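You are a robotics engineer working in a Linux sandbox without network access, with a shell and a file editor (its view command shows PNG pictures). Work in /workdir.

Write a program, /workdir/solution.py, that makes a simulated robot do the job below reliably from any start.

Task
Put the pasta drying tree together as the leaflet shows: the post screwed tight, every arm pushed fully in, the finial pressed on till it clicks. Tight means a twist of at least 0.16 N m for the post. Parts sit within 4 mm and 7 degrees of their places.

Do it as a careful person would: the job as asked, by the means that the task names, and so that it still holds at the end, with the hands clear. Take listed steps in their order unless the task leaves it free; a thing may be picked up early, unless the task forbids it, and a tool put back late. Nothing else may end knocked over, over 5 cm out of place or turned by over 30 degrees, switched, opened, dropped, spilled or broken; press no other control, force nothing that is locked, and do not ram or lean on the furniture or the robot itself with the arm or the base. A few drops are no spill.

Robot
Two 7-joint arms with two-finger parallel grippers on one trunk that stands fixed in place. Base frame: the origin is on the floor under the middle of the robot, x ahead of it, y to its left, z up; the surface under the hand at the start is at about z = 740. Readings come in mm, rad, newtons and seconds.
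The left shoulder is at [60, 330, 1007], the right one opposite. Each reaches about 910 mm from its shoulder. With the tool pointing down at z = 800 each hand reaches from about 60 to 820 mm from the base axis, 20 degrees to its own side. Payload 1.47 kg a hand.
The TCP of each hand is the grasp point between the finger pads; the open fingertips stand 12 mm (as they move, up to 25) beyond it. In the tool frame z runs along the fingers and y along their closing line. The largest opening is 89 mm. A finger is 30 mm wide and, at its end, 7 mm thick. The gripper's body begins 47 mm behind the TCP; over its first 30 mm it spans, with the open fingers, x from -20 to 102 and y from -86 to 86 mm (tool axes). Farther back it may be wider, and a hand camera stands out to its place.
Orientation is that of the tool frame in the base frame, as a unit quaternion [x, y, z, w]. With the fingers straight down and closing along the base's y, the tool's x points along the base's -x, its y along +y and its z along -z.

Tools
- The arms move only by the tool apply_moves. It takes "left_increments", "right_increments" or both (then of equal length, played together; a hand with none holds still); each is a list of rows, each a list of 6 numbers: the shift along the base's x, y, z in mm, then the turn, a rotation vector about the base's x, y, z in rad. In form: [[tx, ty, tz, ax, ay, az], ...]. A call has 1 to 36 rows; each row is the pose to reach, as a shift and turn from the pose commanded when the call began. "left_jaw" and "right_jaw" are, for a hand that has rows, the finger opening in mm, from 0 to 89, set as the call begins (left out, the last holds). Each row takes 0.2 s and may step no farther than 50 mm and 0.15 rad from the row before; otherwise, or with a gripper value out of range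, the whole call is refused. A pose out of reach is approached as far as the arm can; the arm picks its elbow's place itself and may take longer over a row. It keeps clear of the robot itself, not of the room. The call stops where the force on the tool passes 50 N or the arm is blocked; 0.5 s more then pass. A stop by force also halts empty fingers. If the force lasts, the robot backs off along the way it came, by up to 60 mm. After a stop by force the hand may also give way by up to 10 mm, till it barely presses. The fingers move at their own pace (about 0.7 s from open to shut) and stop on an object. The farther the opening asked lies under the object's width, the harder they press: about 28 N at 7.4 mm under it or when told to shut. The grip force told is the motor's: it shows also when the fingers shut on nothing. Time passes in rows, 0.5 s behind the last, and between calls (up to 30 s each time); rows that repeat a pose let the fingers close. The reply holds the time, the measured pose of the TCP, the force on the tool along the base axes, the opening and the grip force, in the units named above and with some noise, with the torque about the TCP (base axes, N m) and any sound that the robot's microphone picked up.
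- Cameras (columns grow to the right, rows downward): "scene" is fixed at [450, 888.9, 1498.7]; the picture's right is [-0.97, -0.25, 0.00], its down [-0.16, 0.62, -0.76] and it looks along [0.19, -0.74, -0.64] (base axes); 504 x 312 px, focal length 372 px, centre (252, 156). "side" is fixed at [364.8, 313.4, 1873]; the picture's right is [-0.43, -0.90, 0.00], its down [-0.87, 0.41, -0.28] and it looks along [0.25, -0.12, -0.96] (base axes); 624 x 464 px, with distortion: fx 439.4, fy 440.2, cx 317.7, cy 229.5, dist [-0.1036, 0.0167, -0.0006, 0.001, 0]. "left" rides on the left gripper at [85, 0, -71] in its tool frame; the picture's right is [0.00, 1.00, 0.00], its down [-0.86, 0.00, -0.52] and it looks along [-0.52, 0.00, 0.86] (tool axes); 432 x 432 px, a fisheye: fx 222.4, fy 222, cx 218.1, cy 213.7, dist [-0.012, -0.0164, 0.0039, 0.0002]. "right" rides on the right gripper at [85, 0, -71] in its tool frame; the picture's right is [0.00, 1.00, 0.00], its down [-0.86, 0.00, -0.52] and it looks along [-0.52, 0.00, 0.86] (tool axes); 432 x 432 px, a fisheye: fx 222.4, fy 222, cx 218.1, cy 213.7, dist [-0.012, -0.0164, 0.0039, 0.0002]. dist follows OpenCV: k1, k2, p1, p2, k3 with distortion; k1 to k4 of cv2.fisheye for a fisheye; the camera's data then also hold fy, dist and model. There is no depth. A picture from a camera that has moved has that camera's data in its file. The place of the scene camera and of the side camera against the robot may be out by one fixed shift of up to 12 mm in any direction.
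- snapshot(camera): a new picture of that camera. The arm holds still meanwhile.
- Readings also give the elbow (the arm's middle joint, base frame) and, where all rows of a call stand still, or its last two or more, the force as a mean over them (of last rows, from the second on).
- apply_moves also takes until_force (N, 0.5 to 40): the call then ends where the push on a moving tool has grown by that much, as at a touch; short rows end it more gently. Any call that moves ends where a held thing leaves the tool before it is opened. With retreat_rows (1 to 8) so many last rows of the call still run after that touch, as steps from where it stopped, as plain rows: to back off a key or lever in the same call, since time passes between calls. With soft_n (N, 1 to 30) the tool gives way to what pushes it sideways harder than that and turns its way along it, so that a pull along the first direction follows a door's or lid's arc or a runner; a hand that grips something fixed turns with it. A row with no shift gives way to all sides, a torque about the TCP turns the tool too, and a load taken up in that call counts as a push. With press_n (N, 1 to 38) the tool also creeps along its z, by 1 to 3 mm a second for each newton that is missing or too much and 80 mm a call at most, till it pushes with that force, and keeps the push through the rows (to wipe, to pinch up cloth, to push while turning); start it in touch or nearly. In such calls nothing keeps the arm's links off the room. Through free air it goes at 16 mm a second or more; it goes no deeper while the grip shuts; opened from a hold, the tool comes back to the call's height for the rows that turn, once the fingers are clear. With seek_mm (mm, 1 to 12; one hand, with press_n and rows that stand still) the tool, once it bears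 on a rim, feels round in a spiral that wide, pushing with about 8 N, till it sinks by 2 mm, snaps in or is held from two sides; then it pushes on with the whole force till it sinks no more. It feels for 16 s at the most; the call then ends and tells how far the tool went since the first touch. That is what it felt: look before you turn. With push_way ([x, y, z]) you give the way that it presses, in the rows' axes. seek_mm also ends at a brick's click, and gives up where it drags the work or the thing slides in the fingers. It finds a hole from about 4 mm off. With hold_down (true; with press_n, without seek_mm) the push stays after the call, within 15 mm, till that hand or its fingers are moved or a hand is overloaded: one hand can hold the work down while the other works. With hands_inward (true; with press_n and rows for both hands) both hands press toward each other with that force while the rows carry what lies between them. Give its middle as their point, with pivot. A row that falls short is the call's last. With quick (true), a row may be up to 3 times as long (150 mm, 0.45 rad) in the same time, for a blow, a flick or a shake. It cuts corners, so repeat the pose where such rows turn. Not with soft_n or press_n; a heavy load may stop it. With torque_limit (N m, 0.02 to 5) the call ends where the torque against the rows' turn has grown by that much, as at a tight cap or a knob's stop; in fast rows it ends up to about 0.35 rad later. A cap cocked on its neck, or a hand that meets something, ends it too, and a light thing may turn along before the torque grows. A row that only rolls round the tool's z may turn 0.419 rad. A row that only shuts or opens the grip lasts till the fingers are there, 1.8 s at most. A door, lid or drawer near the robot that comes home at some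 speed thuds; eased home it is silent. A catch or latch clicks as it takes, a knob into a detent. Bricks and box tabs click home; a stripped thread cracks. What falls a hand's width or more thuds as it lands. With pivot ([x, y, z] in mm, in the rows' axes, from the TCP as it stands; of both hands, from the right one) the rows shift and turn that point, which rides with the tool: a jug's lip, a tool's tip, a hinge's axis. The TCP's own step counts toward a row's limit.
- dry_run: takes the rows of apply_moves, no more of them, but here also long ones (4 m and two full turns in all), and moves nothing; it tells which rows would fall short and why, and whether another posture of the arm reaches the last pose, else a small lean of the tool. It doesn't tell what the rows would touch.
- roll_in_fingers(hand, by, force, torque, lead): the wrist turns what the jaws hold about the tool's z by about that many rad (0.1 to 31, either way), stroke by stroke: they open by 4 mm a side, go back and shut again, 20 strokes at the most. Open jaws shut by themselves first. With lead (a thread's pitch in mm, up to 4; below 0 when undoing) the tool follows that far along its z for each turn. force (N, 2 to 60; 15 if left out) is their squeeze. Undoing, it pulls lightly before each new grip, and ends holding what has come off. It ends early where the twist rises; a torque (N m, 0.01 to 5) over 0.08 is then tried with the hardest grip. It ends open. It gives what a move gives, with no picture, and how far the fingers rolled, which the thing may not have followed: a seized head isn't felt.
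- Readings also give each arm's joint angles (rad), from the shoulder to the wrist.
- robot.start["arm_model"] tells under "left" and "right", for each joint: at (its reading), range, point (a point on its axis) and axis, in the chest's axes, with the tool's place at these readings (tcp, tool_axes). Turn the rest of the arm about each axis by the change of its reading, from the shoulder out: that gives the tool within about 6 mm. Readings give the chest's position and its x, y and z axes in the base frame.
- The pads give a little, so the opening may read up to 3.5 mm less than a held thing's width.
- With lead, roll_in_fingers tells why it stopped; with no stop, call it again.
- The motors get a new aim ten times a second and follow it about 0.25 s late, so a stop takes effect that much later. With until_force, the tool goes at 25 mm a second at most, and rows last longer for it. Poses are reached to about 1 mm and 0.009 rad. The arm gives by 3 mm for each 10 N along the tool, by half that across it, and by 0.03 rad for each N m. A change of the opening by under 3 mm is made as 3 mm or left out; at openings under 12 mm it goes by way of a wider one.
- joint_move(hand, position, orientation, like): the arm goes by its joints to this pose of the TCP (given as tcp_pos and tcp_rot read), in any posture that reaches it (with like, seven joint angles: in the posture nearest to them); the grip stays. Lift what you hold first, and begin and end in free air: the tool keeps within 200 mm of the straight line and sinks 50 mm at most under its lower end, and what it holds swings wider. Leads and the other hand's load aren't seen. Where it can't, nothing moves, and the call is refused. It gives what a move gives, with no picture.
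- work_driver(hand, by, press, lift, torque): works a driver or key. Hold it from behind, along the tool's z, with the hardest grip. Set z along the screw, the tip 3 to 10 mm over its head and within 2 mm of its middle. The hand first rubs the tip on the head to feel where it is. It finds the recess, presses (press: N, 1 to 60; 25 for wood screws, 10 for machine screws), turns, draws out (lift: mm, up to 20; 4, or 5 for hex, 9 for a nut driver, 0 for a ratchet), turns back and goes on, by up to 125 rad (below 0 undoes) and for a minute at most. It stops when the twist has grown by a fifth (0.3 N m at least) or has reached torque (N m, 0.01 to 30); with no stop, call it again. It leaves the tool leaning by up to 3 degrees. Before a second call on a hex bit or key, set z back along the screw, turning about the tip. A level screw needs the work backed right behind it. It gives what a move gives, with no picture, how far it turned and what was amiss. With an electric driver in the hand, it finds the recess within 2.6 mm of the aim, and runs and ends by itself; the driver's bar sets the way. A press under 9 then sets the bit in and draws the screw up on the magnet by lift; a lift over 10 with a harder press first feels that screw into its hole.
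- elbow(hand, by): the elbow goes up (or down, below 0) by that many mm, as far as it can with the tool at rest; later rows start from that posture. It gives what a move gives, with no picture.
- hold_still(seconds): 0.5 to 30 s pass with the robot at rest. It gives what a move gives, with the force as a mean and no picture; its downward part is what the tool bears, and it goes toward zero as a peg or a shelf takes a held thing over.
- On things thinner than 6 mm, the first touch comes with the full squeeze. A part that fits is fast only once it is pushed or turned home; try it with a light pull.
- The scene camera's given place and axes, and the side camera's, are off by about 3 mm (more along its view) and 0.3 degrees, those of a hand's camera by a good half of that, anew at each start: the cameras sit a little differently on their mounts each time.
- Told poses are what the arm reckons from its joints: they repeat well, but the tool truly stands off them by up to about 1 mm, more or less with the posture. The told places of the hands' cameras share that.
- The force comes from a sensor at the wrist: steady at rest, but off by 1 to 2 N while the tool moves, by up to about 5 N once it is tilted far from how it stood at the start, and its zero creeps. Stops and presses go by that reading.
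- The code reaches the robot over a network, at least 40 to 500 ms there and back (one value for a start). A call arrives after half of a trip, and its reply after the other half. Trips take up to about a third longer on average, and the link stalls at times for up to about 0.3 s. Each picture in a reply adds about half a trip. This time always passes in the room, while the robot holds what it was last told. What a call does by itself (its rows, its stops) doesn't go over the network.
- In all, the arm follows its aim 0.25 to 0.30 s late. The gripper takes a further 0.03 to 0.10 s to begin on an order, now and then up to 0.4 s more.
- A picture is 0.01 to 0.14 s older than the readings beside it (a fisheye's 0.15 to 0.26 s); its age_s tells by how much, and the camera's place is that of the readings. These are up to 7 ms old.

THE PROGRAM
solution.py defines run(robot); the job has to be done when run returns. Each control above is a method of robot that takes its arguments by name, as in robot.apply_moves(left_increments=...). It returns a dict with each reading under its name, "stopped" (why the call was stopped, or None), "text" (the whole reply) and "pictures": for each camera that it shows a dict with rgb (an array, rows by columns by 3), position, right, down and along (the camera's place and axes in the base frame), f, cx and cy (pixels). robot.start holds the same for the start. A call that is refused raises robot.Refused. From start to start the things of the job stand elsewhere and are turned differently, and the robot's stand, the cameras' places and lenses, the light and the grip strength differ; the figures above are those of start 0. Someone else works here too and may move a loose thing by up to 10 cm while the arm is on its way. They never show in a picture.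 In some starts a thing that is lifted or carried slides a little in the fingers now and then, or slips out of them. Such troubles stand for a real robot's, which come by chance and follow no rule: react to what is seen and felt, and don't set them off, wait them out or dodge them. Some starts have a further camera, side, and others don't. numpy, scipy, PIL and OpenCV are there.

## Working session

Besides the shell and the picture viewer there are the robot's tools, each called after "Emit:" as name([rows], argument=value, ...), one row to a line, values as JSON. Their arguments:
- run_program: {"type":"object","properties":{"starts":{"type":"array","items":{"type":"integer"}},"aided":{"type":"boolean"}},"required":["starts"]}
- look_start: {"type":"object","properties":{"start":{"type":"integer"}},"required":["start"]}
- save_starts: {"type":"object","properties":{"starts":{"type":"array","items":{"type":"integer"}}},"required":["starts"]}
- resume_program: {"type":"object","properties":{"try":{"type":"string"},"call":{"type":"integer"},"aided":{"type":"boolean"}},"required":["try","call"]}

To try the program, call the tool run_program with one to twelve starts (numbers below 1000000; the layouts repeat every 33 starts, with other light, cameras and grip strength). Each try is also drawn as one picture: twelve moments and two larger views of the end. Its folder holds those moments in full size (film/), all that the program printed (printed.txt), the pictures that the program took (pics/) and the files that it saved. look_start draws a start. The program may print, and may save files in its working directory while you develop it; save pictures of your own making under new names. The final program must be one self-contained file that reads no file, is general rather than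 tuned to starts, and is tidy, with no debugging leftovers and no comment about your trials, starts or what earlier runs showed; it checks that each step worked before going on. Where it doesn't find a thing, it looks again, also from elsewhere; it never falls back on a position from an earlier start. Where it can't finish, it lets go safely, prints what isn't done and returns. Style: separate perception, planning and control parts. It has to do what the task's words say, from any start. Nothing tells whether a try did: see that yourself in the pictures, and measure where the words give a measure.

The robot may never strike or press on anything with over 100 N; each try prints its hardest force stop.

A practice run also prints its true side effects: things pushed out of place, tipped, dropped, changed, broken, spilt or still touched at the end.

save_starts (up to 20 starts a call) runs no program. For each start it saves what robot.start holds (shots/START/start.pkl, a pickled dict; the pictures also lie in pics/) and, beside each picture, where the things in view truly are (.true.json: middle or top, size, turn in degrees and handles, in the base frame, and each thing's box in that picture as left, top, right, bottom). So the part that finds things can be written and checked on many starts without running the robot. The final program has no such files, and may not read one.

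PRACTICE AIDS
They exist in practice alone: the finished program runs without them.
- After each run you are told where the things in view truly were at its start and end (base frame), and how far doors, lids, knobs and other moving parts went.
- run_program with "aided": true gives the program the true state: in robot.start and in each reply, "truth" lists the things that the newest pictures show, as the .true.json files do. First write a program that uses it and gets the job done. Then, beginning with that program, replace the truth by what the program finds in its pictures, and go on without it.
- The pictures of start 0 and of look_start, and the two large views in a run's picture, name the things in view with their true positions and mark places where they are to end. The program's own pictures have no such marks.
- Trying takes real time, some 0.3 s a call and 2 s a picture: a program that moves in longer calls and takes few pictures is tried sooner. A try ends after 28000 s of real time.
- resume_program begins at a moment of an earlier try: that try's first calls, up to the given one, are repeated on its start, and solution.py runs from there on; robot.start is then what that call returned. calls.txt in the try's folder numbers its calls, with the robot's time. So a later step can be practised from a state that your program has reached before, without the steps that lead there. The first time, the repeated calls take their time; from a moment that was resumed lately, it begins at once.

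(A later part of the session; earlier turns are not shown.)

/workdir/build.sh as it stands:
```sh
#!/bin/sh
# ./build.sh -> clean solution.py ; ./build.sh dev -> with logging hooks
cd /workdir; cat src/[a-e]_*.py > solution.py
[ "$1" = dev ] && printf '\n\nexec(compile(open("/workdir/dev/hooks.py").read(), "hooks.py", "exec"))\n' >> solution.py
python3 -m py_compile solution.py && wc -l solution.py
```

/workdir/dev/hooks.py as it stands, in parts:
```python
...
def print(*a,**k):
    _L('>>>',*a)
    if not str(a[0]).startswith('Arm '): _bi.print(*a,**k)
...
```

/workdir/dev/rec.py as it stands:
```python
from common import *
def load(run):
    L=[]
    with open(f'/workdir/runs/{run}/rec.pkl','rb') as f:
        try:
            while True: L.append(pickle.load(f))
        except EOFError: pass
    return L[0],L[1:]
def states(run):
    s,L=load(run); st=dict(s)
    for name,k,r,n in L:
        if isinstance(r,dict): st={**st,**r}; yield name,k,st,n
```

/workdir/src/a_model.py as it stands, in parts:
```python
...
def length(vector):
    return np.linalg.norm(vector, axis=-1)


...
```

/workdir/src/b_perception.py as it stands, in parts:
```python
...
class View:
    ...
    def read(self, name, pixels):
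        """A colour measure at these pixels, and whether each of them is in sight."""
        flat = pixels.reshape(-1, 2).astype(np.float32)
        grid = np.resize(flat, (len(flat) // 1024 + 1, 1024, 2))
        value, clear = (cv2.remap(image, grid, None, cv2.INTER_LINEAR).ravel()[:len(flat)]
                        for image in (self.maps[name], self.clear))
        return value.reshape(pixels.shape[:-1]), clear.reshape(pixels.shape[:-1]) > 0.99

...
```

```bash
cd /workdir && cat src/c_planning.py | sed -n 330,560p
```

```text
    return max([HEAD_TOP + 4] + tops)


def plan_site(world, shoulders):
    """Where the base should stand so that both hands reach over it, and the parts in its way there."""
    start = world.base.pose.foot[:2]
    sites = np.vstack([start, grid((380, 680), (-220, 221), 10.0).reshape(-1, 2)])
    reach = cdist(sites, shoulders[:, :2]).max(1)
    overhang = np.maximum(BASE.radius + 5 - world.inside_table(sites), 0)
    shift = length(sites - start)
    costs = ((np.maximum(reach - 585, 0) / 22) ** 2 + overhang / 6 + 2 * ramp(sites[:, 0], 470, 400)
             + 1.2 * (shift > 0) + shift / 400 + 100 * (reach > 636) + 100 * (overhang > 45))
    track = start + np.linspace(0, 1, 16)[:, None, None] * (sites - start)
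    discs = np.concatenate([track, np.broadcast_to((TABLE + 15, BASE.radius), track.shape)], -1)

    def gaps(solids):
        return np.min([solid.gap(discs) for solid in solids], 0)

    def hits(solids):
        gap = gaps(solids)
        return gap.min(0) < np.minimum(10, gap[0] - 1)

    arms = [solid for arm in world.arms if arm.state == "loose" for solid in arm.solids(0)]
    costs += 100 * hits(world.furniture() + world.rests() + arms)
    if arms:
        costs += 2 * ramp(gaps(arms)[-1], 70, 0)
    blocked = {part: hits(part.solids(0)) for part in world.parts("loose") if part.shape in (POST, HEAD, FINIAL)}
    if world.finial in blocked:
        blocked[world.finial] |= length(sites - world.finial.middle[:2]) < 150
    best = np.argmin(costs + 2.5 * sum(blocked.values()))
    return at_height(sites[best], TABLE), [part for part in blocked if blocked[part][best]], costs[best] < 100


def free_slots(world):
    """Poses of an arm on the rests that are not taken."""
    taken = [arm.middle for arm in world.parts("loose") if arm.shape is DOWEL]
    return [pose for slot in world.slots if all(length(slot.point(DOWEL.length / 2) - middle) > 20 for middle in taken)
            for pose in (slot, slot.reversed(DOWEL.length))]


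def free_places(world, part, way, shoulder, keep_clear, count=70):
    """Poses of a part that rests this way, clear of everything and of some discs (x, y, radius), best first."""
    shape, (height, lying) = part.shape, way
    spots = grid((300, 800), (-440, 441), 20.0).reshape(-1, 2)
    swings = np.array([0, -0.7, 0.7, -1.3, 1.3, -1.8, 1.8] if lying else [0.0])
    spots, swings = np.repeat(spots, len(swings), 0), np.tile(swings, len(spots))
    axes = level(heading_of(shoulder[:2] - spots) + swings) if lying else np.tile(UP, (len(spots), 1))
    feet = np.column_stack([spots, np.full(len(spots), height)]) - shape.length / 2 * axes
    points = feet[:, None] + np.linspace(0.1, 0.9, 5)[:, None] * shape.length * axes[:, None]
    balls = np.dstack([points, np.full(points.shape[:2], shape.radius)])
    solids = world.furniture() + world.rests() + [
        solid for other in world.parts("loose", "fitted") if other is not part for solid in other.solids(0)]
    gaps = [solid.gap(balls) for solid in solids] + [world.inside_table(points) - shape.radius - 10]
    gaps += [length(points[..., :2] - disc[:2]) - disc[2] - shape.radius + 20 for disc in keep_clear]
    gaps = np.min(gaps, (0, 2))
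    costs = (length(spots - part.middle[:2]) / 500 + 1.5 * ramp(gaps, 70, 20) + 0.3 * np.abs(swings)
             + 3 * ramp(length(spots - shoulder[:2]), 560, 760))
    marks, chosen = np.column_stack([spots, 100 * swings]), []
    for index in np.argsort(costs):
        if gaps[index] > 20 and len(chosen) < count and all(length(marks[index] - marks[chosen]) > 45):
            chosen.append(index)
    return [Pose(feet[index], axes[index]) for index in chosen]


@dataclass(frozen=True, eq=False)
class Grasp:
    cost: float
    hand: object
    part: Part
    hold: Hold
    path: Path


@dataclass(frozen=True, eq=False)
class Station:
    """How the hands share the fitting of arms: one holds the head, the other comes from this heading."""
    cost: float
    holder: object
    holder_path: Path
    heading: float

    def holder_balls(self):
        holder = self.holder
        return holder.balls() if holder.busy else holder.arm.balls(self.holder_path.last[None], hand_balls(62))[0]


class Planner:
    """Chooses hands, holds and ways. A hand that need not stay where it is counts as parked."""

    def __init__(self, world):
        self.world = world
        self.tries = Counter()
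        self.rng = np.random.default_rng(0)

    def space(self, hand, near=(), without=()):
        other = hand.other
        return Space(self.world, other.balls(None if other.stays else other.lookout), near, without)

    def travel(self, hand, joints):
        """Postures that lead to this one, by way of the lookout if need be; or None."""
        space, balls = Space(self.world, hand.other.balls()), hand.tool_balls()
        for stops in ([joints], [joints], [hand.lookout, joints], [joints], [hand.lookout, joints]):
            legs = [plan_travel(self.world, hand, start, goal, space, balls, self.rng)
                    for start, goal in zip([hand.joints] + stops, stops)]
            if all(legs):
                return sum(legs, [])
        return None

    def way_to_view(self, hand, spot):
        """To where the hand's camera is at this spot and looks down."""
        rotations = pointing(ALL_ROUND, CAMERA_TILT)
        return choose_path(hand, self.space(hand), hand.tool_balls(), rotations,
                           (spot - rotations @ CAMERA_IN_TOOL)[:, None], np.zeros(len(rotations)))

    def way_to_survey(self, hand, arms, headings_used):
        """To where the camera looks down on the tree from a new side, with few of these arms behind the fingers."""
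        headings, backs = np.tile(ALL_ROUND, 2), np.repeat([30, 100], len(ALL_ROUND))
        rotations = pointing(headings, CAMERA_TILT)
        spots = self.world.on_axis(HEAD_TOP + 200) - backs[:, None] * level(headings)
        costs = backs / 35 + 8 * np.mean([level(headings) @ arm.pose.axis < -0.75 for arm in arms], 0)
        for used in headings_used:
            costs += 4 * ramp(np.abs(wrap(headings - used)), 0.9, 0.3)
        return choose_path(hand, self.space(hand), hand.tool_balls(), rotations,
                           (spots - rotations @ CAMERA_IN_TOOL)[:, None], costs)

    def way_to_take(self, hand, part, hold, drag=None, only=None):
        rotations, positions, costs = hold.tool_poses(part.pose)
        if only is not None:
            costs = np.where(np.arange(len(costs)) == only, costs, np.inf)
        stage = 80 if part.shape is HEAD else self.world.loose_top() - part.pose.point(hold.along)[2] + hold.drop
        tracks = way_down(positions, way_back(rotations), stage, 58 if part.shape is HEAD else 50)
        if drag is not None:
            tracks = np.hstack([tracks, positions[:, None] + np.outer((0.33, 0.67, 1), drag), tracks[:, :1] + drag])
        space = self.space(hand, [part] + (self.world.tree() if part.astray else []))
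        return choose_path(hand, space, hand_balls(hold.opening), rotations, tracks, costs)

    def way_to_set(self, hand, shape, in_hand, pose, depth=0.0):
        """Down with a held part to this pose, over a pin that long, and away from it with open jaws."""
        rotations, positions = tool_pose(in_hand, pose, level(ALL_ROUND) @ pose.rotation.T)
        usable = rotations[:, 2, 2] < -0.05
        top = pose.point(shape.length)[2] + (0 if pose.upright else shape.radius)
        backs = np.where(usable[:, None], way_back(rotations), UP)
        tracks = np.hstack([way_down(positions, UP, self.world.loose_top() - pose.foot[2], depth + 28),
                            way_down(positions, backs, 0, top - positions[0, 2] + 45)[:, HOVER + 1:1:-1]])
        return choose_path(hand, self.space(hand, self.world.tree()), hand_balls(2 * shape.radius + 18),
                           rotations, tracks, np.where(usable, 2 * np.abs(rotations[:, 2, 1]), np.inf))

    def way_from_above(self, hand, height, headings=ALL_ROUND, tilt=0.0):
        """Straight down over the tree, the camera toward one of these headings, with the other hand out of the way."""
        world = self.world
        top = max([world.loose_top()] + [part.pose.point(part.shape.length)[2] + 10 for part in world.tree()])
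        rotations = pointing(headings, tilt)
        spots = world.on_axis(height) - (fingertip(0) + FINIAL.radius) * (rotations[:, :, 2] + UP)
        space = Space(world, hand.other.balls(hand.other.lookout), world.tree())
        return choose_path(hand, space, hand_balls(62), rotations, way_down(spots, UP, top + 25 - height, 20),
                           np.zeros(len(headings)))

    def way_to_brace(self, hand):
        """Down with shut fingers to just over the base's rim, where that is over the table."""
        tilts = np.radians([45, 55, 65])
        rotations = np.concatenate([pointing(ALL_ROUND + np.pi, tilt) for tilt in tilts])
        spots = np.tile(self.world.on_axis(BASE_TOP + 4) + 80 * level(ALL_ROUND), (len(tilts), 1))
        positions = spots - rotations @ (-FINGER_WIDTH / 2, 0, fingertip(0))
        costs = np.where(self.world.inside_table(spots) > 10, 0.0, np.inf)
        return choose_path(hand, self.space(hand, [self.world.base]), hand_balls(0), rotations,
                           way_down(positions, way_back(rotations), 70, 30), costs)

    def way_to_hole(self, hand, in_hand, hole, station):
        """In with an arm, or behind one, from outside the circle of the others; then up, and aside to look at it."""
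        world = self.world
        outward, across = level(station.heading), level(station.heading + np.pi / 2)
        rotation, position = tool_pose(in_hand, world.arm_pose(hole, station.heading), across)
        run, leave = 60 if in_hand is PUSHING else 205, 35 * way_back(rotation)
        tracks = position + np.array([np.vstack([np.outer((1, 0.75, 0.5, 0.3, 0.15, 0), run * outward), leave,
                                                 leave + 15 * UP + 65 * outward + aside * across])
                                      for aside in (-80, 80)])
        space = Space(world, station.holder_balls(), world.tree(), world.fitted_arms())
        return choose_path(hand, space, hand_balls(30), np.array([rotation] * 2), tracks,
                           1.5 * ramp(world.inside_table(tracks[:, STAGE]), 30, -70))

    def station(self, hand, in_hand, holes):
        """The best way for this hand to fit arms to these holes while the other holds the head, or None."""
        stations, toward = [], heading_of(hand.arm.shoulder - self.world.on_axis(0))
        for heading in toward + np.radians(np.arange(-75, 76, 15)):
            if held := self.way_from_above(hand.other, holder_height(self.world), np.array([heading + np.pi])):
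                station = Station(held.cost, hand.other, held, heading)
                paths = [self.way_to_hole(hand, in_hand, hole, station) for hole in (holes[0], holes[-1])]
                if all(paths):
                    stations.append(replace(station, cost=held.cost + max(path.cost for path in paths)))
        return min(stations, key=lambda station: station.cost, default=None)

    def grasp(self, part, purpose, hands, onward=None, drag=None):
        """The cheapest grasp of a part from which onward(hand, in_hand) finds a way too, or None."""
        best = None
        for hold, hand in itertools.product(holds_for(part, purpose), hands):
            if best and best.cost < hold.cost + 1:
                break
            path = self.way_to_take(hand, part, hold, drag)
            further = path and (onward(hand, tip_first(part.shape, hold.in_hand())) if onward else path)
            if further:
                across = ramp(part.middle[1] * np.sign(hand.arm.shoulder[1]), 50, -250)
                cost = path.cost + (further.cost if onward else 0) + 2 * across + 0.7 * self.tries[hand, part, hold]
                if (best is None or cost < best.cost) and self.leads_out(hand, part, hold, path):
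                    best = Grasp(cost, hand, part, hold, path)
        return best

    def leads_out(self, hand, part, hold, path):
        """Whether the arm gets from the start of this path to its lookout with the part in the hand."""
        balls = hand_balls(hold.opening)
        if part.shape is not BASE:
            balls = np.vstack([balls, part_balls(part.shape, hold.in_hand())])
        space = self.space(hand, without=[part])
        return (space.gaps(hand.arm.balls(path.first[None], balls))[0] > 5
                and plan_travel(self.world, hand, path.first, hand.lookout, space, balls, self.rng))

    def way_to_rest(self, hand, part, in_hand, keep_clear, for_good=False):
        """The way with a held part to a free place, and that place; unless for good, it can be taken again there."""
        world, shape = self.world, part.shape
        for rank, way in enumerate(RESTING[shape][:2]):
            if shape is DOWEL and rank == 0:
                poses = free_slots(world)
            else:
                poses = free_places(world, part, way, hand.arm.shoulder, keep_clear)
            for pose in poses:
                path, trial = self.way_to_set(hand, shape, in_hand, pose), Part(shape, pose)
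                if path and (for_good or any(self.way_to_take(taker, trial, hold)
                                             for hold in holds_for(trial, "fit") for taker in (hand, hand.other))):
                    return replace(path, cost=path.cost + 4 * rank), pose
        return None, None
```

```bash
cd /workdir && ls dev/stress.json 2>/dev/null; ./build.sh dev; cp -r src /tmp/src_034
```

```text
2569 solution.py
```

Emit:
run_program(starts=[61,62,63,64,65,66,67,68,69,70,71,72], aided=true)

```text
start 61: the program ran to its end; ended at 676 s after 379 calls; force stops 0; side effects: none; picture: runs/034_start61/film.png
truly, at the start (base frame, mm): round tree base middle [504.0, 32.0, 759.0], turned -173.0 degrees; drilled head middle [677.0, -152.0, 826.0], turned 7.0 degrees; dowel arm middle [467.0, 263.0, 760.0], turned -80.0 degrees; dowel arm middle [344.0, -221.0, 760.0], turned -84.0 degrees; dowel arm middle [511.0, 271.0, 760.0], turned -80.0 degrees; dowel arm middle [387.0, -217.0, 760.0], turned -84.0 degrees; dowel arm middle [554.0, 278.0, 760.0], turned -80.0 degrees; dowel arm middle [431.0, -212.0, 760.0], turned -84.0 degrees; dowel arm middle [598.0, 285.0, 760.0], turned -80.0 degrees; dowel arm middle [475.0, -208.0, 760.0], turned -84.0 degrees; post middle [353.0, 243.0, 761.0], turned -163.0 degrees; ball finial middle [670.0, -73.0, 758.0], turned 107.0 degrees; dowel rest middle [409.0, -214.0, 750.0], turned -84.0 degrees; dowel rest middle [532.0, 274.0, 750.0], turned -80.0 degrees; leaflet middle [774.0, 301.0, 873.0], turned -97.0 degrees
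truly, at the end (base frame, mm): round tree base middle [504.0, 33.0, 759.0], turned 95.0 degrees; drilled head middle [504.0, 33.0, 962.0], turned 42.0 degrees; dowel arm middle [509.0, 104.0, 1022.0], turned -94.0 degrees; dowel arm middle [503.0, -39.0, 958.0], turned -91.0 degrees; dowel arm middle [552.0, -20.0, 1006.0], turned 132.0 degrees; dowel arm middle [456.0, 87.0, 941.0], turned 132.0 degrees; dowel arm middle [433.0, 38.0, 990.0], turned -3.0 degrees; dowel arm middle [576.0, 30.0, 926.0], turned -3.0 degrees; dowel arm middle [559.0, 80.0, 974.0], turned -140.0 degrees; dowel arm middle [451.0, -16.0, 909.0], turned -138.0 degrees; post middle [504.0, 33.0, 833.0], turned -23.0 degrees; ball finial middle [504.0, 33.0, 1056.0], turned 122.0 degrees; dowel rest middle [409.0, -215.0, 750.0], turned -84.0 degrees; dowel rest middle [533.0, 274.0, 750.0], turned -80.0 degrees
The post is tight, at 0.50 N m.
The finial has clicked.
The tree is put together.

start 62: the program ran to its end; ended at 727 s after 443 calls; force stops 0; side effects: none; picture: runs/034_start62/film.png
truly, at the start (base frame, mm): round tree base middle [626.0, 62.0, 759.0], turned -101.0 degrees; drilled head middle [517.0, -316.0, 826.0], turned 131.0 degrees; dowel arm middle [544.0, 284.0, 760.0], turned -57.0 degrees; dowel arm middle [592.0, -330.0, 760.0], turned -89.0 degrees; dowel arm middle [581.0, 308.0, 760.0], turned -57.0 degrees; dowel arm middle [636.0, -329.0, 760.0], turned -89.0 degrees; dowel arm middle [618.0, 333.0, 760.0], turned -57.0 degrees; dowel arm middle [680.0, -328.0, 760.0], turned -89.0 degrees; dowel arm middle [654.0, 357.0, 760.0], turned -57.0 degrees; dowel arm middle [724.0, -327.0, 760.0], turned -89.0 degrees; post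 middle [856.0, -31.0, 761.0], turned -60.0 degrees; ball finial middle [463.0, -154.0, 758.0], turned -168.0 degrees; dowel rest middle [599.0, 321.0, 750.0], turned -57.0 degrees; dowel rest middle [658.0, -329.0, 750.0], turned -89.0 degrees
truly, at the end (base frame, mm): round tree base middle [532.0, 20.0, 759.0], turned -89.0 degrees; drilled head middle [532.0, 20.0, 962.0], turned 26.0 degrees; dowel arm middle [554.0, 88.0, 1022.0], turned -108.0 degrees; dowel arm middle [601.0, -1.0, 926.0], turned -17.0 degrees; dowel arm middle [596.0, 52.0, 974.0], turned 26.0 degrees; dowel arm middle [500.0, 85.0, 941.0], turned 116.0 degrees; dowel arm middle [564.0, -43.0, 1006.0], turned 117.0 degrees; dowel arm middle [468.0, -12.0, 909.0], turned -153.0 degrees; dowel arm middle [464.0, 43.0, 990.0], turned -18.0 degrees; dowel arm middle [508.0, -47.0, 958.0], turned -110.0 degrees; post middle [532.0, 20.0, 833.0], turned -48.0 degrees; ball finial middle [532.0, 20.0, 1056.0], turned -139.0 degrees
Setback: the post is not where it was.
The post is tight, at 0.42 N m.
Setback: the right hand was held up (out of reach).
The finial has clicked.
The tree is put together.

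start 63: the program ran to its end; ended at 661 s after 414 calls; force stops 0; side effects: none; picture: runs/034_start63/film.png
truly, at the start (base frame, mm): round tree base middle [611.0, 195.0, 759.0], turned -81.0 degrees; drilled head middle [715.0, -22.0, 826.0], turned 56.0 degrees; dowel arm middle [583.0, 469.0, 760.0], turned -108.0 degrees; dowel arm middle [587.0, -173.0, 760.0], turned -112.0 degrees; dowel arm middle [625.0, 456.0, 760.0], turned -108.0 degrees; dowel arm middle [627.0, -189.0, 760.0], turned -112.0 degrees; dowel arm middle [667.0, 442.0, 760.0], turned -108.0 degrees; dowel arm middle [668.0, -206.0, 760.0], turned -112.0 degrees; dowel arm middle [709.0, 429.0, 760.0], turned -108.0 degrees; dowel arm middle [709.0, -222.0, 760.0], turned -112.0 degrees; post middle [787.0, 97.0, 761.0], turned -145.0 degrees; ball finial middle [828.0, -106.0, 758.0], turned 117.0 degrees
truly, at the end (base frame, mm): round tree base middle [492.0, 71.0, 759.0], turned -39.0 degrees; drilled head middle [492.0, 72.0, 962.0], turned 44.0 degrees; dowel arm middle [421.0, 73.0, 990.0], turned -1.0 degrees; dowel arm middle [491.0, 0.0, 958.0], turned -91.0 degrees; dowel arm middle [544.0, 22.0, 1006.0], turned 136.0 degrees; dowel arm middle [442.0, 123.0, 942.0], turned 134.0 degrees; dowel arm middle [494.0, 143.0, 1022.0], turned -91.0 degrees; dowel arm middle [564.0, 71.0, 926.0], turned -1.0 degrees; dowel arm middle [544.0, 121.0, 974.0], turned 43.0 degrees; dowel arm middle [441.0, 21.0, 909.0], turned -136.0 degrees; post middle [492.0, 71.0, 833.0], turned 74.0 degrees; ball finial middle [492.0, 72.0, 1056.0], turned 147.0 degrees
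The post is tight, at 0.49 N m.
Setback: the right hand was held up (out of reach).
The finial has clicked.
The tree is put together.

start 64: the program ran to its end; ended at 723 s after 426 calls; force stops 0; side effects: none; picture: runs/034_start64/film.png
truly, at the start (base frame, mm): round tree base middle [637.0, -89.0, 759.0], turned 51.0 degrees; drilled head middle [447.0, -86.0, 826.0], turned 121.0 degrees; dowel arm middle [443.0, 162.0, 760.0], turned -94.0 degrees; dowel arm middle [650.0, -337.0, 760.0], turned -123.0 degrees; dowel arm middle [487.0, 159.0, 760.0], turned -94.0 degrees; dowel arm middle [687.0, -361.0, 760.0], turned -123.0 degrees; dowel arm middle [531.0, 156.0, 760.0], turned -94.0 degrees; dowel arm middle [723.0, -385.0, 760.0], turned -123.0 degrees; dowel arm middle [575.0, 153.0, 760.0], turned -94.0 degrees; dowel arm middle [760.0, -409.0, 760.0], turned -123.0 degrees; post middle [746.0, 161.0, 761.0], turned 121.0 degrees; ball finial middle [560.0, -310.0, 758.0], turned 57.0 degrees; dowel rest middle [509.0, 158.0, 750.0], turned -94.0 degrees
truly, at the end (base frame, mm): round tree base middle [494.0, -81.0, 759.0], turned -58.0 degrees; drilled head middle [495.0, -81.0, 962.0], turned -136.0 degrees; dowel arm middle [547.0, -31.0, 909.0], turned -137.0 degrees; dowel arm middle [566.0, -83.0, 990.0], turned -2.0 degrees; dowel arm middle [498.0, -9.0, 958.0], turned -93.0 degrees; dowel arm middle [445.0, -30.0, 1006.0], turned 134.0 degrees; dowel arm middle [543.0, -134.0, 942.0], turned 132.0 degrees; dowel arm middle [493.0, -152.0, 1022.0], turned -91.0 degrees; dowel arm middle [423.0, -78.0, 926.0], turned -2.0 degrees; dowel arm middle [443.0, -130.0, 974.0], turned -137.0 degrees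; post middle [494.0, -81.0, 833.0], turned -58.0 degrees; ball finial middle [495.0, -81.0, 1056.0], turned 87.0 degrees; dowel rest middle [509.0, 158.0, 750.0], turned -94.0 degrees
The post is tight, at 0.55 N m.
The finial has clicked.
The tree is put together.

start 65: the program ran to its end; ended at 857 s after 474 calls; force stops 0; side effects: none; picture: runs/034_start65/film.png
truly, at the start (base frame, mm): round tree base middle [627.0, -32.0, 759.0], turned 162.0 degrees; drilled head middle [840.0, -143.0, 826.0], turned 146.0 degrees; dowel arm middle [559.0, 336.0, 760.0], turned -77.0 degrees; dowel arm middle [450.0, -300.0, 760.0], turned -102.0 degrees; dowel arm middle [602.0, 345.0, 760.0], turned -77.0 degrees; dowel arm middle [493.0, -310.0, 760.0], turned -102.0 degrees; dowel arm middle [645.0, 355.0, 760.0], turned -77.0 degrees; dowel arm middle [536.0, -319.0, 760.0], turned -102.0 degrees; dowel arm middle [688.0, 365.0, 760.0], turned -77.0 degrees; dowel arm middle [579.0, -328.0, 760.0], turned -102.0 degrees; post middle [690.0, 145.0, 761.0], turned -9.0 degrees; ball finial middle [746.0, -247.0, 758.0], turned -96.0 degrees; dowel rest middle [515.0, -314.0, 750.0], turned -102.0 degrees
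truly, at the end (base frame, mm): round tree base middle [541.0, 1.0, 759.0], turned -167.0 degrees; drilled head middle [542.0, 1.0, 962.0], turned 5.0 degrees; dowel arm middle [588.0, 55.0, 1022.0], turned -131.0 degrees; dowel arm middle [497.0, -55.0, 958.0], turned -128.0 degrees; dowel arm middle [546.0, -69.0, 1006.0], turned 94.0 degrees; dowel arm middle [534.0, 73.0, 942.0], turned 97.0 degrees; dowel arm middle [613.0, 7.0, 974.0], turned 5.0 degrees; dowel arm middle [596.0, -45.0, 926.0], turned -40.0 degrees; dowel arm middle [487.0, 47.0, 990.0], turned -40.0 degrees; dowel arm middle [470.0, -6.0, 910.0], turned -174.0 degrees; post middle [541.0, 1.0, 833.0], turned 57.0 degrees; ball finial middle [542.0, 1.0, 1056.0], turned -67.0 degrees; dowel rest middle [515.0, -314.0, 750.0], turned -102.0 degrees
The post is tight, at 0.38 N m.
The finial has clicked.
The tree is put together.

start 66: the program ran to its end; ended at 845 s after 473 calls; force stops 0; side effects: none; picture: runs/034_start66/film.png
truly, at the start (base frame, mm): round tree base middle [611.0, 12.0, 759.0], turned -77.0 degrees; drilled head middle [788.0, 53.0, 826.0], turned 27.0 degrees; dowel arm middle [459.0, 317.0, 760.0], turned -67.0 degrees; dowel arm middle [556.0, -287.0, 760.0], turned -78.0 degrees; dowel arm middle [499.0, 335.0, 760.0], turned -67.0 degrees; dowel arm middle [599.0, -278.0, 760.0], turned -78.0 degrees; dowel arm middle [540.0, 352.0, 760.0], turned -67.0 degrees; dowel arm middle [642.0, -268.0, 760.0], turned -78.0 degrees; dowel arm middle [580.0, 370.0, 760.0], turned -67.0 degrees; dowel arm middle [685.0, -259.0, 760.0], turned -78.0 degrees; post middle [744.0, 199.0, 761.0], turned 23.0 degrees; ball finial middle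 [474.0, -299.0, 758.0], turned 175.0 degrees; dowel rest middle [519.0, 343.0, 750.0], turned -67.0 degrees; dowel rest middle [620.0, -273.0, 750.0], turned -78.0 degrees
truly, at the end (base frame, mm): round tree base middle [545.0, -1.0, 759.0], turned -46.0 degrees; drilled head middle [545.0, -1.0, 962.0], turned -131.0 degrees; dowel arm middle [540.0, 71.0, 958.0], turned -86.0 degrees; dowel arm middle [551.0, -71.0, 1022.0], turned -85.0 degrees; dowel arm middle [597.0, -49.0, 942.0], turned 137.0 degrees; dowel arm middle [616.0, 5.0, 990.0], turned 4.0 degrees; dowel arm middle [592.0, 54.0, 910.0], turned 48.0 degrees; dowel arm middle [499.0, -55.0, 974.0], turned -130.0 degrees; dowel arm middle [473.0, -5.0, 926.0], turned 3.0 degrees; dowel arm middle [490.0, 46.0, 1006.0], turned 140.0 degrees; post middle [545.0, -1.0, 833.0], turned 144.0 degrees; ball finial middle [545.0, -1.0, 1056.0], turned -155.0 degrees; dowel rest middle [519.0, 343.0, 750.0], turned -67.0 degrees
Setback: the post slipped out of the fingers.
The post is tight, at 0.35 N m.
Setback: the arm slipped out of the fingers.
The finial has clicked.
The tree is put together.

start 67: the program ran to its end; ended at 737 s after 404 calls; force stops 0; side effects: none; picture: runs/034_start67/film.png
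truly, at the start (base frame, mm): round tree base middle [629.0, -76.0, 759.0], turned 159.0 degrees; drilled head middle [756.0, 99.0, 826.0], turned -82.0 degrees; dowel arm middle [528.0, 305.0, 760.0], turned -125.0 degrees; dowel arm middle [675.0, -402.0, 760.0], turned -56.0 degrees; dowel arm middle [564.0, 280.0, 760.0], turned -125.0 degrees; dowel arm middle [712.0, -377.0, 760.0], turned -56.0 degrees; dowel arm middle [600.0, 254.0, 760.0], turned -125.0 degrees; dowel arm middle [748.0, -352.0, 760.0], turned -56.0 degrees; dowel arm middle [635.0, 229.0, 760.0], turned -125.0 degrees; dowel arm middle [784.0, -328.0, 760.0], turned -56.0 degrees; post middle [832.0, 163.0, 761.0], turned 93.0 degrees; ball finial middle [554.0, -289.0, 758.0], turned 52.0 degrees; dowel rest middle [582.0, 267.0, 750.0], turned -125.0 degrees
truly, at the end (base frame, mm): round tree base middle [541.0, 3.0, 759.0], turned -165.0 degrees; drilled head middle [541.0, 3.0, 962.0], turned -146.0 degrees; dowel arm middle [582.0, -56.0, 942.0], turned 125.0 degrees; dowel arm middle [482.0, -38.0, 974.0], turned 34.0 degrees; dowel arm middle [470.0, 16.0, 925.0], turned -10.0 degrees; dowel arm middle [611.0, -10.0, 990.0], turned 170.0 degrees; dowel arm middle [602.0, 43.0, 909.0], turned -146.0 degrees; dowel arm middle [501.0, 62.0, 1006.0], turned -55.0 degrees; dowel arm middle [553.0, 74.0, 958.0], turned -99.0 degrees; dowel arm middle [528.0, -67.0, 1022.0], turned 79.0 degrees; post middle [541.0, 3.0, 833.0], turned 125.0 degrees; ball finial middle [541.0, 3.0, 1056.0], turned 82.0 degrees
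The post is tight, at 0.39 N m.
The finial has clicked.
The tree is put together.

start 68: the program ran to its end; ended at 706 s after 416 calls; force stops 0; side effects: none; picture: runs/034_start68/film.png
truly, at the start (base frame, mm): round tree base middle [617.0, 41.0, 759.0], turned -69.0 degrees; drilled head middle [839.0, -55.0, 826.0], turned -79.0 degrees; dowel arm middle [585.0, 426.0, 760.0], turned -80.0 degrees; dowel arm middle [592.0, -228.0, 760.0], turned -77.0 degrees; dowel arm middle [628.0, 433.0, 760.0], turned -80.0 degrees; dowel arm middle [635.0, -218.0, 760.0], turned -77.0 degrees; dowel arm middle [671.0, 441.0, 760.0], turned -80.0 degrees; dowel arm middle [678.0, -208.0, 760.0], turned -77.0 degrees; dowel arm middle [715.0, 448.0, 760.0], turned -80.0 degrees; dowel arm middle [721.0, -199.0, 760.0], turned -77.0 degrees; post middle [895.0, 97.0, 761.0], turned 145.0 degrees; ball finial middle [555.0, 261.0, 758.0], turned -145.0 degrees
truly, at the end (base frame, mm): round tree base middle [542.0, 11.0, 759.0], turned -35.0 degrees; drilled head middle [542.0, 11.0, 962.0], turned -129.0 degrees; dowel arm middle [587.0, 67.0, 910.0], turned 51.0 degrees; dowel arm middle [613.0, 19.0, 990.0], turned 7.0 degrees; dowel arm middle [597.0, -35.0, 942.0], turned -40.0 degrees; dowel arm middle [487.0, 57.0, 1006.0], turned 140.0 degrees; dowel arm middle [470.0, 4.0, 926.0], turned -175.0 degrees; dowel arm middle [496.0, -44.0, 974.0], turned -130.0 degrees; dowel arm middle [533.0, 82.0, 958.0], turned -83.0 degrees; dowel arm middle [548.0, -60.0, 1022.0], turned -86.0 degrees; post middle [542.0, 11.0, 833.0], turned 80.0 degrees; ball finial middle [542.0, 11.0, 1056.0], turned -175.0 degrees
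Setback: the post has to be taken in another way.
The post is tight, at 0.34 N m.
The finial has clicked.
The tree is put together.

start 69: the program ran to its end; ended at 875 s after 448 calls; force stops 0; side effects: none; picture: runs/034_start69/film.png
truly, at the start (base frame, mm): round tree base middle [549.0, 69.0, 759.0], turned -163.0 degrees; drilled head middle [682.0, -98.0, 826.0], turned -148.0 degrees; dowel arm middle [414.0, 366.0, 760.0], turned -105.0 degrees; dowel arm middle [446.0, -208.0, 760.0], turned -85.0 degrees; dowel arm middle [456.0, 354.0, 760.0], turned -105.0 degrees; dowel arm middle [490.0, -204.0, 760.0], turned -85.0 degrees; dowel arm middle [499.0, 343.0, 760.0], turned -105.0 degrees; dowel arm middle [534.0, -200.0, 760.0], turned -85.0 degrees; dowel arm middle [541.0, 331.0, 760.0], turned -105.0 degrees; dowel arm middle [578.0, -196.0, 760.0], turned -85.0 degrees; post middle [763.0, 61.0, 761.0], turned 42.0 degrees; ball finial middle [411.0, -86.0, 758.0], turned 107.0 degrees; dowel rest middle [478.0, 348.0, 750.0], turned -105.0 degrees; dowel rest middle [512.0, -202.0, 750.0], turned -85.0 degrees
truly, at the end (base frame, mm): round tree base middle [502.0, 50.0, 759.0], turned 106.0 degrees; drilled head middle [502.0, 50.0, 962.0], turned 86.0 degrees; dowel arm middle [456.0, 105.0, 1022.0], turned -50.0 degrees; dowel arm middle [549.0, -4.0, 957.0], turned -49.0 degrees; dowel arm middle [573.0, 45.0, 1006.0], turned 175.0 degrees; dowel arm middle [556.0, 98.0, 925.0], turned 42.0 degrees; dowel arm middle [447.0, 4.0, 989.0], turned 40.0 degrees; dowel arm middle [430.0, 56.0, 941.0], turned 176.0 degrees; dowel arm middle [507.0, 122.0, 973.0], turned -94.0 degrees; dowel arm middle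 [498.0, -21.0, 910.0], turned -93.0 degrees; post middle [502.0, 50.0, 833.0], turned -38.0 degrees; ball finial middle [502.0, 50.0, 1056.0], turned 122.0 degrees; dowel rest middle [478.0, 348.0, 750.0], turned -105.0 degrees; dowel rest middle [511.0, -202.0, 750.0], turned -85.0 degrees
The post is tight, at 0.48 N m.
The finial has clicked.
The tree is put together.

start 70: the program ran to its end; ended at 743 s after 445 calls; force stops 0; side effects: none; picture: runs/034_start70/film.png
truly, at the start (base frame, mm): round tree base middle [503.0, 55.0, 759.0], turned -28.0 degrees; drilled head middle [770.0, -50.0, 826.0], turned 64.0 degrees; dowel arm middle [476.0, 350.0, 760.0], turned -126.0 degrees; dowel arm middle [501.0, -260.0, 760.0], turned -106.0 degrees; dowel arm middle [512.0, 324.0, 760.0], turned -126.0 degrees; dowel arm middle [544.0, -272.0, 760.0], turned -106.0 degrees; dowel arm middle [547.0, 298.0, 760.0], turned -126.0 degrees; dowel arm middle [586.0, -284.0, 760.0], turned -106.0 degrees; dowel arm middle [582.0, 272.0, 760.0], turned -126.0 degrees; dowel arm middle [628.0, -296.0, 760.0], turned -106.0 degrees; post middle [714.0, 239.0, 761.0], turned -127.0 degrees; ball finial middle [534.0, -133.0, 758.0], turned -43.0 degrees; dowel rest middle [565.0, -278.0, 750.0], turned -106.0 degrees; dowel rest middle [529.0, 311.0, 750.0], turned -126.0 degrees
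truly, at the end (base frame, mm): round tree base middle [502.0, 56.0, 759.0], turned -138.0 degrees; drilled head middle [502.0, 56.0, 962.0], turned 29.0 degrees; dowel arm middle [522.0, 125.0, 1022.0], turned -106.0 degrees; dowel arm middle [467.0, 119.0, 941.0], turned 120.0 degrees; dowel arm middle [537.0, -6.0, 1006.0], turned 119.0 degrees; dowel arm middle [484.0, -13.0, 957.0], turned -105.0 degrees; dowel arm middle [433.0, 75.0, 990.0], turned -16.0 degrees; dowel arm middle [572.0, 38.0, 925.0], turned -15.0 degrees; dowel arm middle [565.0, 91.0, 974.0], turned -151.0 degrees; dowel arm middle [439.0, 20.0, 909.0], turned -150.0 degrees; post middle [502.0, 56.0, 833.0], turned -65.0 degrees; ball finial middle [502.0, 56.0, 1056.0], turned -43.0 degrees; dowel rest middle [529.0, 311.0, 750.0], turned -126.0 degrees
The post is tight, at 0.43 N m.
Setback: the arm does not go into its hole.
Setback: the arm slipped out of the fingers.
The finial has clicked.
The tree is put together.

start 71: the program ran to its end; ended at 802 s after 440 calls; force stops 0; side effects: none; picture: runs/034_start71/film.png
truly, at the start (base frame, mm): round tree base middle [619.0, -8.0, 759.0], turned -158.0 degrees; drilled head middle [419.0, -27.0, 826.0], turned -170.0 degrees; dowel arm middle [436.0, 342.0, 760.0], turned -106.0 degrees; dowel arm middle [515.0, -317.0, 760.0], turned -108.0 degrees; dowel arm middle [479.0, 329.0, 760.0], turned -106.0 degrees; dowel arm middle [557.0, -331.0, 760.0], turned -108.0 degrees; dowel arm middle [521.0, 317.0, 760.0], turned -106.0 degrees; dowel arm middle [599.0, -345.0, 760.0], turned -108.0 degrees; dowel arm middle [563.0, 305.0, 760.0], turned -106.0 degrees; dowel arm middle [641.0, -359.0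, 760.0], turned -108.0 degrees; post middle [419.0, 105.0, 761.0], turned -96.0 degrees; ball finial middle [715.0, -186.0, 758.0], turned -139.0 degrees; dowel rest middle [500.0, 323.0, 750.0], turned -106.0 degrees; dowel rest middle [578.0, -338.0, 750.0], turned -108.0 degrees
truly, at the end (base frame, mm): round tree base middle [555.0, 1.0, 759.0], turned -123.0 degrees; drilled head middle [556.0, 1.0, 962.0], turned -71.0 degrees; dowel arm middle [492.0, 33.0, 958.0], turned -26.0 degrees; dowel arm middle [620.0, -29.0, 1022.0], turned -25.0 degrees; dowel arm middle [624.0, 25.0, 941.0], turned -161.0 degrees; dowel arm middle [488.0, -22.0, 1006.0], turned -160.0 degrees; dowel arm middle [532.0, 70.0, 909.0], turned 109.0 degrees; dowel arm middle [587.0, 66.0, 990.0], turned 64.0 degrees; dowel arm middle [526.0, -63.0, 926.0], turned 66.0 degrees; dowel arm middle [579.0, -66.0, 974.0], turned -70.0 degrees; post middle [555.0, 1.0, 833.0], turned 104.0 degrees; ball finial middle [556.0, 1.0, 1056.0], turned -139.0 degrees; dowel rest middle [499.0, 324.0, 750.0], turned -106.0 degrees
The post is tight, at 0.45 N m.
Setback: the head does not go all the way down.
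The finial has clicked.
The tree is put together.

start 72: the program ran to its end; ended at 932 s after 485 calls; force stops 0; side effects: none; picture: runs/034_start72/film.png
truly, at the start (base frame, mm): round tree base middle [626.0, 96.0, 759.0], turned -22.0 degrees; drilled head middle [441.0, 96.0, 826.0], turned 75.0 degrees; dowel arm middle [580.0, 437.0, 760.0], turned -71.0 degrees; dowel arm middle [559.0, -141.0, 760.0], turned -128.0 degrees; dowel arm middle [621.0, 451.0, 760.0], turned -71.0 degrees; dowel arm middle [593.0, -169.0, 760.0], turned -128.0 degrees; dowel arm middle [663.0, 466.0, 760.0], turned -71.0 degrees; dowel arm middle [628.0, -196.0, 760.0], turned -128.0 degrees; dowel arm middle [704.0, 481.0, 760.0], turned -71.0 degrees; dowel arm middle [662.0, -224.0, 760.0], turned -128.0 degrees; post middle [829.0, -50.0, 761.0], turned 62.0 degrees; ball finial middle [436.0, -139.0, 758.0], turned 30.0 degrees; dowel rest middle [611.0, -183.0, 750.0], turned -128.0 degrees; dowel rest middle [642.0, 459.0, 750.0], turned -71.0 degrees
truly, at the end (base frame, mm): round tree base middle [500.0, 68.0, 759.0], turned -105.0 degrees; drilled head middle [500.0, 68.0, 962.0], turned -123.0 degrees; dowel arm middle [484.0, 138.0, 958.0], turned 103.0 degrees; dowel arm middle [515.0, -1.0, 1022.0], turned -78.0 degrees; dowel arm middle [560.0, 30.0, 942.0], turned -32.0 degrees; dowel arm middle [440.0, 106.0, 1006.0], turned 147.0 degrees; dowel arm middle [429.0, 53.0, 926.0], turned -168.0 degrees; dowel arm middle [569.0, 84.0, 990.0], turned 13.0 degrees; dowel arm middle [540.0, 129.0, 909.0], turned -123.0 degrees; dowel arm middle [462.0, 7.0, 974.0], turned -122.0 degrees; post middle [500.0, 68.0, 833.0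], turned 175.0 degrees; ball finial middle [500.0, 68.0, 1056.0], turned 41.0 degrees
Setback: the base is not where it was.
The post is tight, at 0.35 N m.
Setback: the arm slipped out of the fingers.
The finial has clicked.
The tree is put together.
```

```bash
cd /workdir/dev && ls ../runs/034_start61 | head -20; cat > verdict.py <<'E'
import sys,re,glob,numpy as np
from rec import *
for d in sorted(glob.glob('/workdir/runs/%s_*'%sys.argv[1])):
    run=d.split('/')[-1]; T={}
    for name,k,st,n in states(run):
        if name=='snapshot':
            for t in st['truth']:
                if t['name']=='dowel arm':
                    if t['centre'][2]>890: T[int(round((t['centre'][2]-909.5)/16))]=t
                else: T[t['name']]=t
    c=np.array(T['drilled head']['centre'])
    log=open(d+'/log.txt').read()
    print(run,[round(float(length((np.array(T[k]['centre'])-c)[:2]))-71,1) if k in T else None for k in range(8)],'push',log.count('== push_arm'),'surveys',log.count('survey {'),'cpu?',)
E
python3 verdict.py 034; grep -h "survey {" ../runs/034_*/log.txt | cut -c1-170
```

```text
calls.txt
film
film.png
log.txt
pics
printed.txt
rec.pkl
solution.py
034_start61 [1.2, 1.1, 1.2, 1.0, 1.3, 0.2, 0.5, 0.2] push 0 surveys 4 cpu?
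034_start62 [0.6, 1.1, 1.4, 0.2, 0.6, 0.8, -0.3, 0.5] push 0 surveys 4 cpu?
034_start63 [1.1, 1.0, 0.4, 1.0, 0.4, 0.0, 1.1, 0.0] push 0 surveys 4 cpu?
034_start64 [1.1, 1.1, 0.5, 1.1, 0.4, 0.0, 0.4, 0.0] push 0 surveys 4 cpu?
034_start65 [1.3, -0.1, 1.4, 0.8, 0.3, 0.7, -0.9, -0.1] push 1 surveys 8 cpu?
034_start66 [1.3, 1.1, -0.2, 1.2, -0.1, 0.3, 1.3, -0.7] push 0 surveys 4 cpu?
034_start67 [1.9, 1.2, 0.8, 1.0, 0.8, 0.2, 0.3, 0.2] push 0 surveys 4 cpu?
034_start68 [0.8, 1.3, 0.7, 0.6, 0.7, 0.4, 0.7, 0.3] push 0 surveys 4 cpu?
034_start69 [0.1, 1.2, 1.2, 0.6, 1.2, 0.7, 0.2, 0.7] push 1 surveys 6 cpu?
034_start70 [1.6, 1.3, 1.1, 0.3, 1.1, 0.6, 0.2, 0.8] push 0 surveys 4 cpu?
034_start71 [2.1, -0.3, 1.1, 0.6, -0.2, 1.0, 0.8, -0.3] push 1 surveys 6 cpu?
034_start72 [1.9, 1.6, 0.0, 0.8, 0.9, -0.2, 0.0, -0.4] push 0 surveys 4 cpu?
[343 611]     survey {1: 1.7, 6: -0.2, 5: 0.7, 4: -1.3, 3: 0.3, 2: 1.1, 0: 0.7} ERR [-0.2 -0.8  0. ]
[347 619]     survey {7: -0.4, 1: 1.5, 6: 0.3, 5: 0.2, 4: -0.0, 3: 0.5, 2: 0.6} ERR [0.9 0.8 0. ]
[374 666]     survey {7: -0.0, 1: 1.2, 6: 0.7, 5: 1.0, 4: 1.4, 2: 0.9, 0: 1.4} ERR [0.  0.8 0. ]
[378 674]     survey {7: 0.1, 1: 1.3, 6: -0.4, 4: -1.0, 3: 0.6, 0: 0.8} ERR [-0.1 -0.8  0. ]
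[391 641]     survey {6: -0.3, 4: 0.6, 5: 0.2, 3: -0.3, 0: 0.6, 1: 0.8, 2: 0.5} ERR [ 0.6 -1.6  0. ]
[395 648]     survey {6: -0.1, 4: 0.2, 7: -1.5, 5: -0.8, 3: 0.1, 1: 1.0, 2: -0.2} ERR [ 2.3 -1.4  0. ]
[438 719]     survey {6: 0.0, 4: -0.2, 7: -1.9, 5: -1.0, 3: -0.0, 1: 0.8, 2: -0.3} ERR [ 2.3 -1.5  0. ]
[442 725]     survey {6: 0.1, 4: 0.3, 7: 0.7, 3: 0.1, 0: 0.8, 1: 0.3, 2: 0.7} ERR [ 1.8 -0.6  0. ]
[363 588]     survey {4: 0.3, 6: -0.1, 3: 0.1, 5: 0.4, 0: 0.7, 2: 0.4, 1: 0.5} ERR [ 0.1 -0.3  0. ]
[367 595]     survey {7: -0.5, 4: -0.2, 6: 0.3, 3: 0.6, 5: -0.2, 2: 0.4, 1: 0.5} ERR [0.4 0.1 0. ]
[408 656]     survey {7: -0.7, 4: -0.3, 6: 0.2, 3: 0.5, 5: -0.2, 2: 0.2, 1: 0.5} ERR [0.3 0.5 0. ]
[412 660]     survey {7: 0.1, 4: 0.1, 6: -0.2, 3: 0.5, 0: 0.8, 1: 0.3} ERR [ 0.3 -0.1  0. ]
[386 663]     survey {4: 0.2, 6: -0.5, 5: 0.2, 3: 0.5, 2: 0.2, 0: 0.8, 1: 1.0} ERR [0.4 1.4 0. ]
[390 670]     survey {4: 1.0, 7: 1.1, 5: 0.7, 3: 0.0, 2: 1.1, 0: 1.4, 1: 1.2} ERR [ 1.2 -0.2  0. ]
[420 715]     survey {7: 0.4, 6: -0.4, 5: 0.1, 3: -0.4, 2: 0.7, 0: 0.8, 1: 0.9} ERR [0.9 1.2 0. ]
[424 721]     survey {4: 0.5, 7: 0.8, 5: 0.6, 3: -0.3, 2: 0.9, 0: 1.2, 1: 1.3} ERR [ 1.3 -0.4  0. ]
[386 708]     survey {3: -0.8, 4: 0.3, 2: 0.4, 5: 0.6, 0: 0.2, 1: 0.6} ERR [1.1 0.9 0. ]
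[390 715]     survey {7: 0.3, 3: 1.0, 4: 0.4, 2: 0.8, 5: 0.7, 1: 0.5} ERR [0.4 1.9 0. ]
[394 721]     survey {7: 0.4, 3: 0.3, 4: 0.2, 0: 0.4, 1: 0.2} ERR [0.7 1.5 0. ]
[398 727]     survey {7: 0.5, 4: 0.7, 2: 0.5, 5: 0.7, 0: 1.1, 1: 1.2} ERR [0.6 1.9 0. ]
[428 778]     survey {7: 0.4, 3: 0.6, 4: 0.5, 2: 0.7, 5: -0.4, 0: 1.6, 1: 0.9} ERR [0.1 1.8 0. ]
[432 786]     survey {7: -0.7, 3: -0.5, 4: -0.6, 6: -0.6, 2: 0.3, 0: 0.9, 1: 0.2} ERR [0.6 1.5 0. ]
[469 849]     survey {7: -1.2, 3: -0.4, 4: -0.5, 6: -0.6, 2: 0.7, 0: 1.3, 1: 0.2} ERR [0.8 1.4 0. ]
[473 855]     survey {7: -0.1, 4: 0.0, 6: -0.1, 2: 0.6, 5: -0.3, 0: 1.3, 1: 0.5} ERR [0.8 1.9 0. ]
[435 784]     survey {2: 0.3, 0: 0.1, 1: 1.1, 3: 0.2, 4: 0.2, 5: -0.1, 6: -1.1} ERR [-1.1  1.   0. ]
[439 790]     survey {2: 0.3, 0: 0.8, 1: 1.3, 3: -0.2, 4: 0.4, 5: 0.1, 7: -0.2} ERR [0.  1.1 0. ]
[467 837]     survey {2: 0.3, 0: 0.9, 1: 1.9, 3: 0.0, 4: 0.3, 5: 0.1, 7: -0.4} ERR [0.1 1.  0. ]
[471 842]     survey {2: -0.1, 0: -0.2, 1: 0.6, 3: -0.5, 5: -0.9, 6: -1.2, 7: -0.2} ERR [-0.2  0.8  0. ]
[365 677]     survey {0: 0.5, 2: 0.1, 3: -0.7, 4: 0.0, 1: 0.6, 6: -0.7, 5: 0.1} ERR [-0.9  0.7  0. ]
[369 683]     survey {0: 1.4, 2: 1.0, 3: 0.6, 4: 0.6, 7: 0.8, 5: 0.9} ERR [ 0.8 -0.2  0. ]
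[397 728]     survey {0: 1.1, 2: 0.6, 3: 0.6, 4: 0.4, 7: 0.5, 5: 0.5} ERR [ 1.3 -0.2  0. ]
[401 734]     survey {0: 0.9, 2: 0.2, 3: -0.3, 1: 1.4, 7: 0.1, 6: -0.4, 5: -0.2} ERR [-0.2  0.7  0. ]
[370 635]     survey {1: 1.5, 2: 1.3, 3: -0.7, 0: 0.9, 4: 0.3, 6: -0.4, 5: 0.2} ERR [0.3 0.2 0. ]
[374 642]     survey {1: 1.1, 2: 0.6, 0: 1.2, 4: 0.7, 7: 0.7, 5: 0.4} ERR [ 1.4 -0.5  0. ]
[411 698]     survey {1: 1.5, 2: 0.2, 3: -0.2, 0: 0.4, 7: -0.1, 6: -0.5, 5: 0.1} ERR [ 0.4 -0.   0. ]
[415 704]     survey {1: 1.0, 2: 0.4, 3: 0.2, 0: 1.1, 4: 0.6, 7: 0.6, 5: 0.3} ERR [ 1.4 -0.7  0. ]
[375 739]     survey {4: 1.0, 5: 1.1, 6: -0.1, 2: 1.1, 3: 0.6, 1: 0.3, 0: 2.4} ERR [-1.6 -0.9  0. ]
[379 747]     survey {7: -0.0, 4: 1.2, 5: 0.7, 6: 0.3, 2: 1.1, 3: 0.8, 1: 0.8} ERR [0.3 1.  0. ]
[407 798]     survey {7: -0.4, 4: 0.7, 6: 0.6, 2: 1.2, 3: 1.0, 1: 0.9, 0: 0.3} ERR [0.3 1.3 0. ]
[410 802]     survey {7: 0.1, 4: -0.4, 5: 1.1, 6: -0.5, 3: 0.5, 1: 0.1, 0: -0.5} ERR [-0.1  0.3  0. ]
[443 866]     survey {7: -0.2, 4: 0.7, 6: 0.5, 2: 1.1, 3: 0.9, 1: 0.8, 0: -0.1} ERR [-0.2  1.9  0. ]
[447 872]     survey {4: -0.5, 5: 0.9, 6: 0.0, 2: 1.7, 3: 0.8, 1: 0.3, 0: -0.1} ERR [-0.6  0.4  0. ]
[407 684]     survey {6: -0.6, 5: 0.4, 4: 0.4, 3: 0.1, 2: 0.5, 1: 0.9, 0: 1.2} ERR [ 0.  -0.3  0. ]
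[411 691]     survey {7: -0.3, 6: 0.4, 5: 0.4, 4: 0.4, 3: 0.8, 2: 0.5, 1: 1.1} ERR [0.3 0.5 0. ]
[440 736]     survey {7: 0.0, 6: 0.6, 5: -0.1, 4: 0.8, 2: 0.2, 1: 1.0, 0: 1.8} ERR [0.2 0.8 0. ]
[444 741]     survey {7: -0.1, 6: 0.1, 4: 0.2, 3: 0.3, 2: 0.5, 1: 0.3, 0: 1.5} ERR [0.2 0.1 0. ]
[372 683]     survey {6: -0.3, 3: -0.3, 2: 0.4, 4: 0.4, 0: 1.4, 5: 0.5, 1: 3.2} ERR [-0.5  1.7  0. ]
[376 691]     survey {3: 0.0, 4: 0.3, 0: 1.3, 5: 0.5, 7: 0.5, 1: 2.0} ERR [0.3 0.  0. ]
[403 738]     survey {3: -0.2, 2: 0.4, 4: 0.3, 0: 1.1, 5: 0.2, 7: 0.8} ERR [1.2 1.3 0. ]
[406 743]     survey {6: 0.2, 2: 0.1, 4: 0.5, 0: 1.1, 5: 0.0, 7: 0.2, 1: 0.4} ERR [0.9 0.5 0. ]
[435 793]     survey {6: 0.7, 3: -0.1, 2: 0.5, 0: 1.5, 5: 0.6, 7: 0.3, 1: 0.5} ERR [-0.4  2.3  0. ]
[439 800]     survey {6: 0.2, 2: 0.7, 4: 1.0, 0: 1.1, 5: 0.5, 7: 0.6, 1: 0.7} ERR [0.9 0.7 0. ]
[439 854]     survey {5: 1.1, 0: 1.8, 1: 1.9, 4: 1.0, 3: 0.7, 6: 0.4, 2: 0.5} ERR [-0.3  1.   0. ]
[443 861]     survey {5: 0.6, 0: 1.8, 1: 1.7, 4: 0.9, 3: 0.2, 7: 0.3, 2: 0.9} ERR [0.2 0.5 0. ]
[480 923]     survey {5: 0.3, 0: 1.7, 1: 1.8, 4: 1.0, 3: 0.6, 7: 0.2, 2: 0.3} ERR [-0.1  0.9  0. ]
[484 929]     survey {5: 0.8, 0: 1.6, 1: 1.5, 3: 0.3, 6: 0.2, 7: 0.4, 2: 0.8} ERR [0.8 1.2 0. ]
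```

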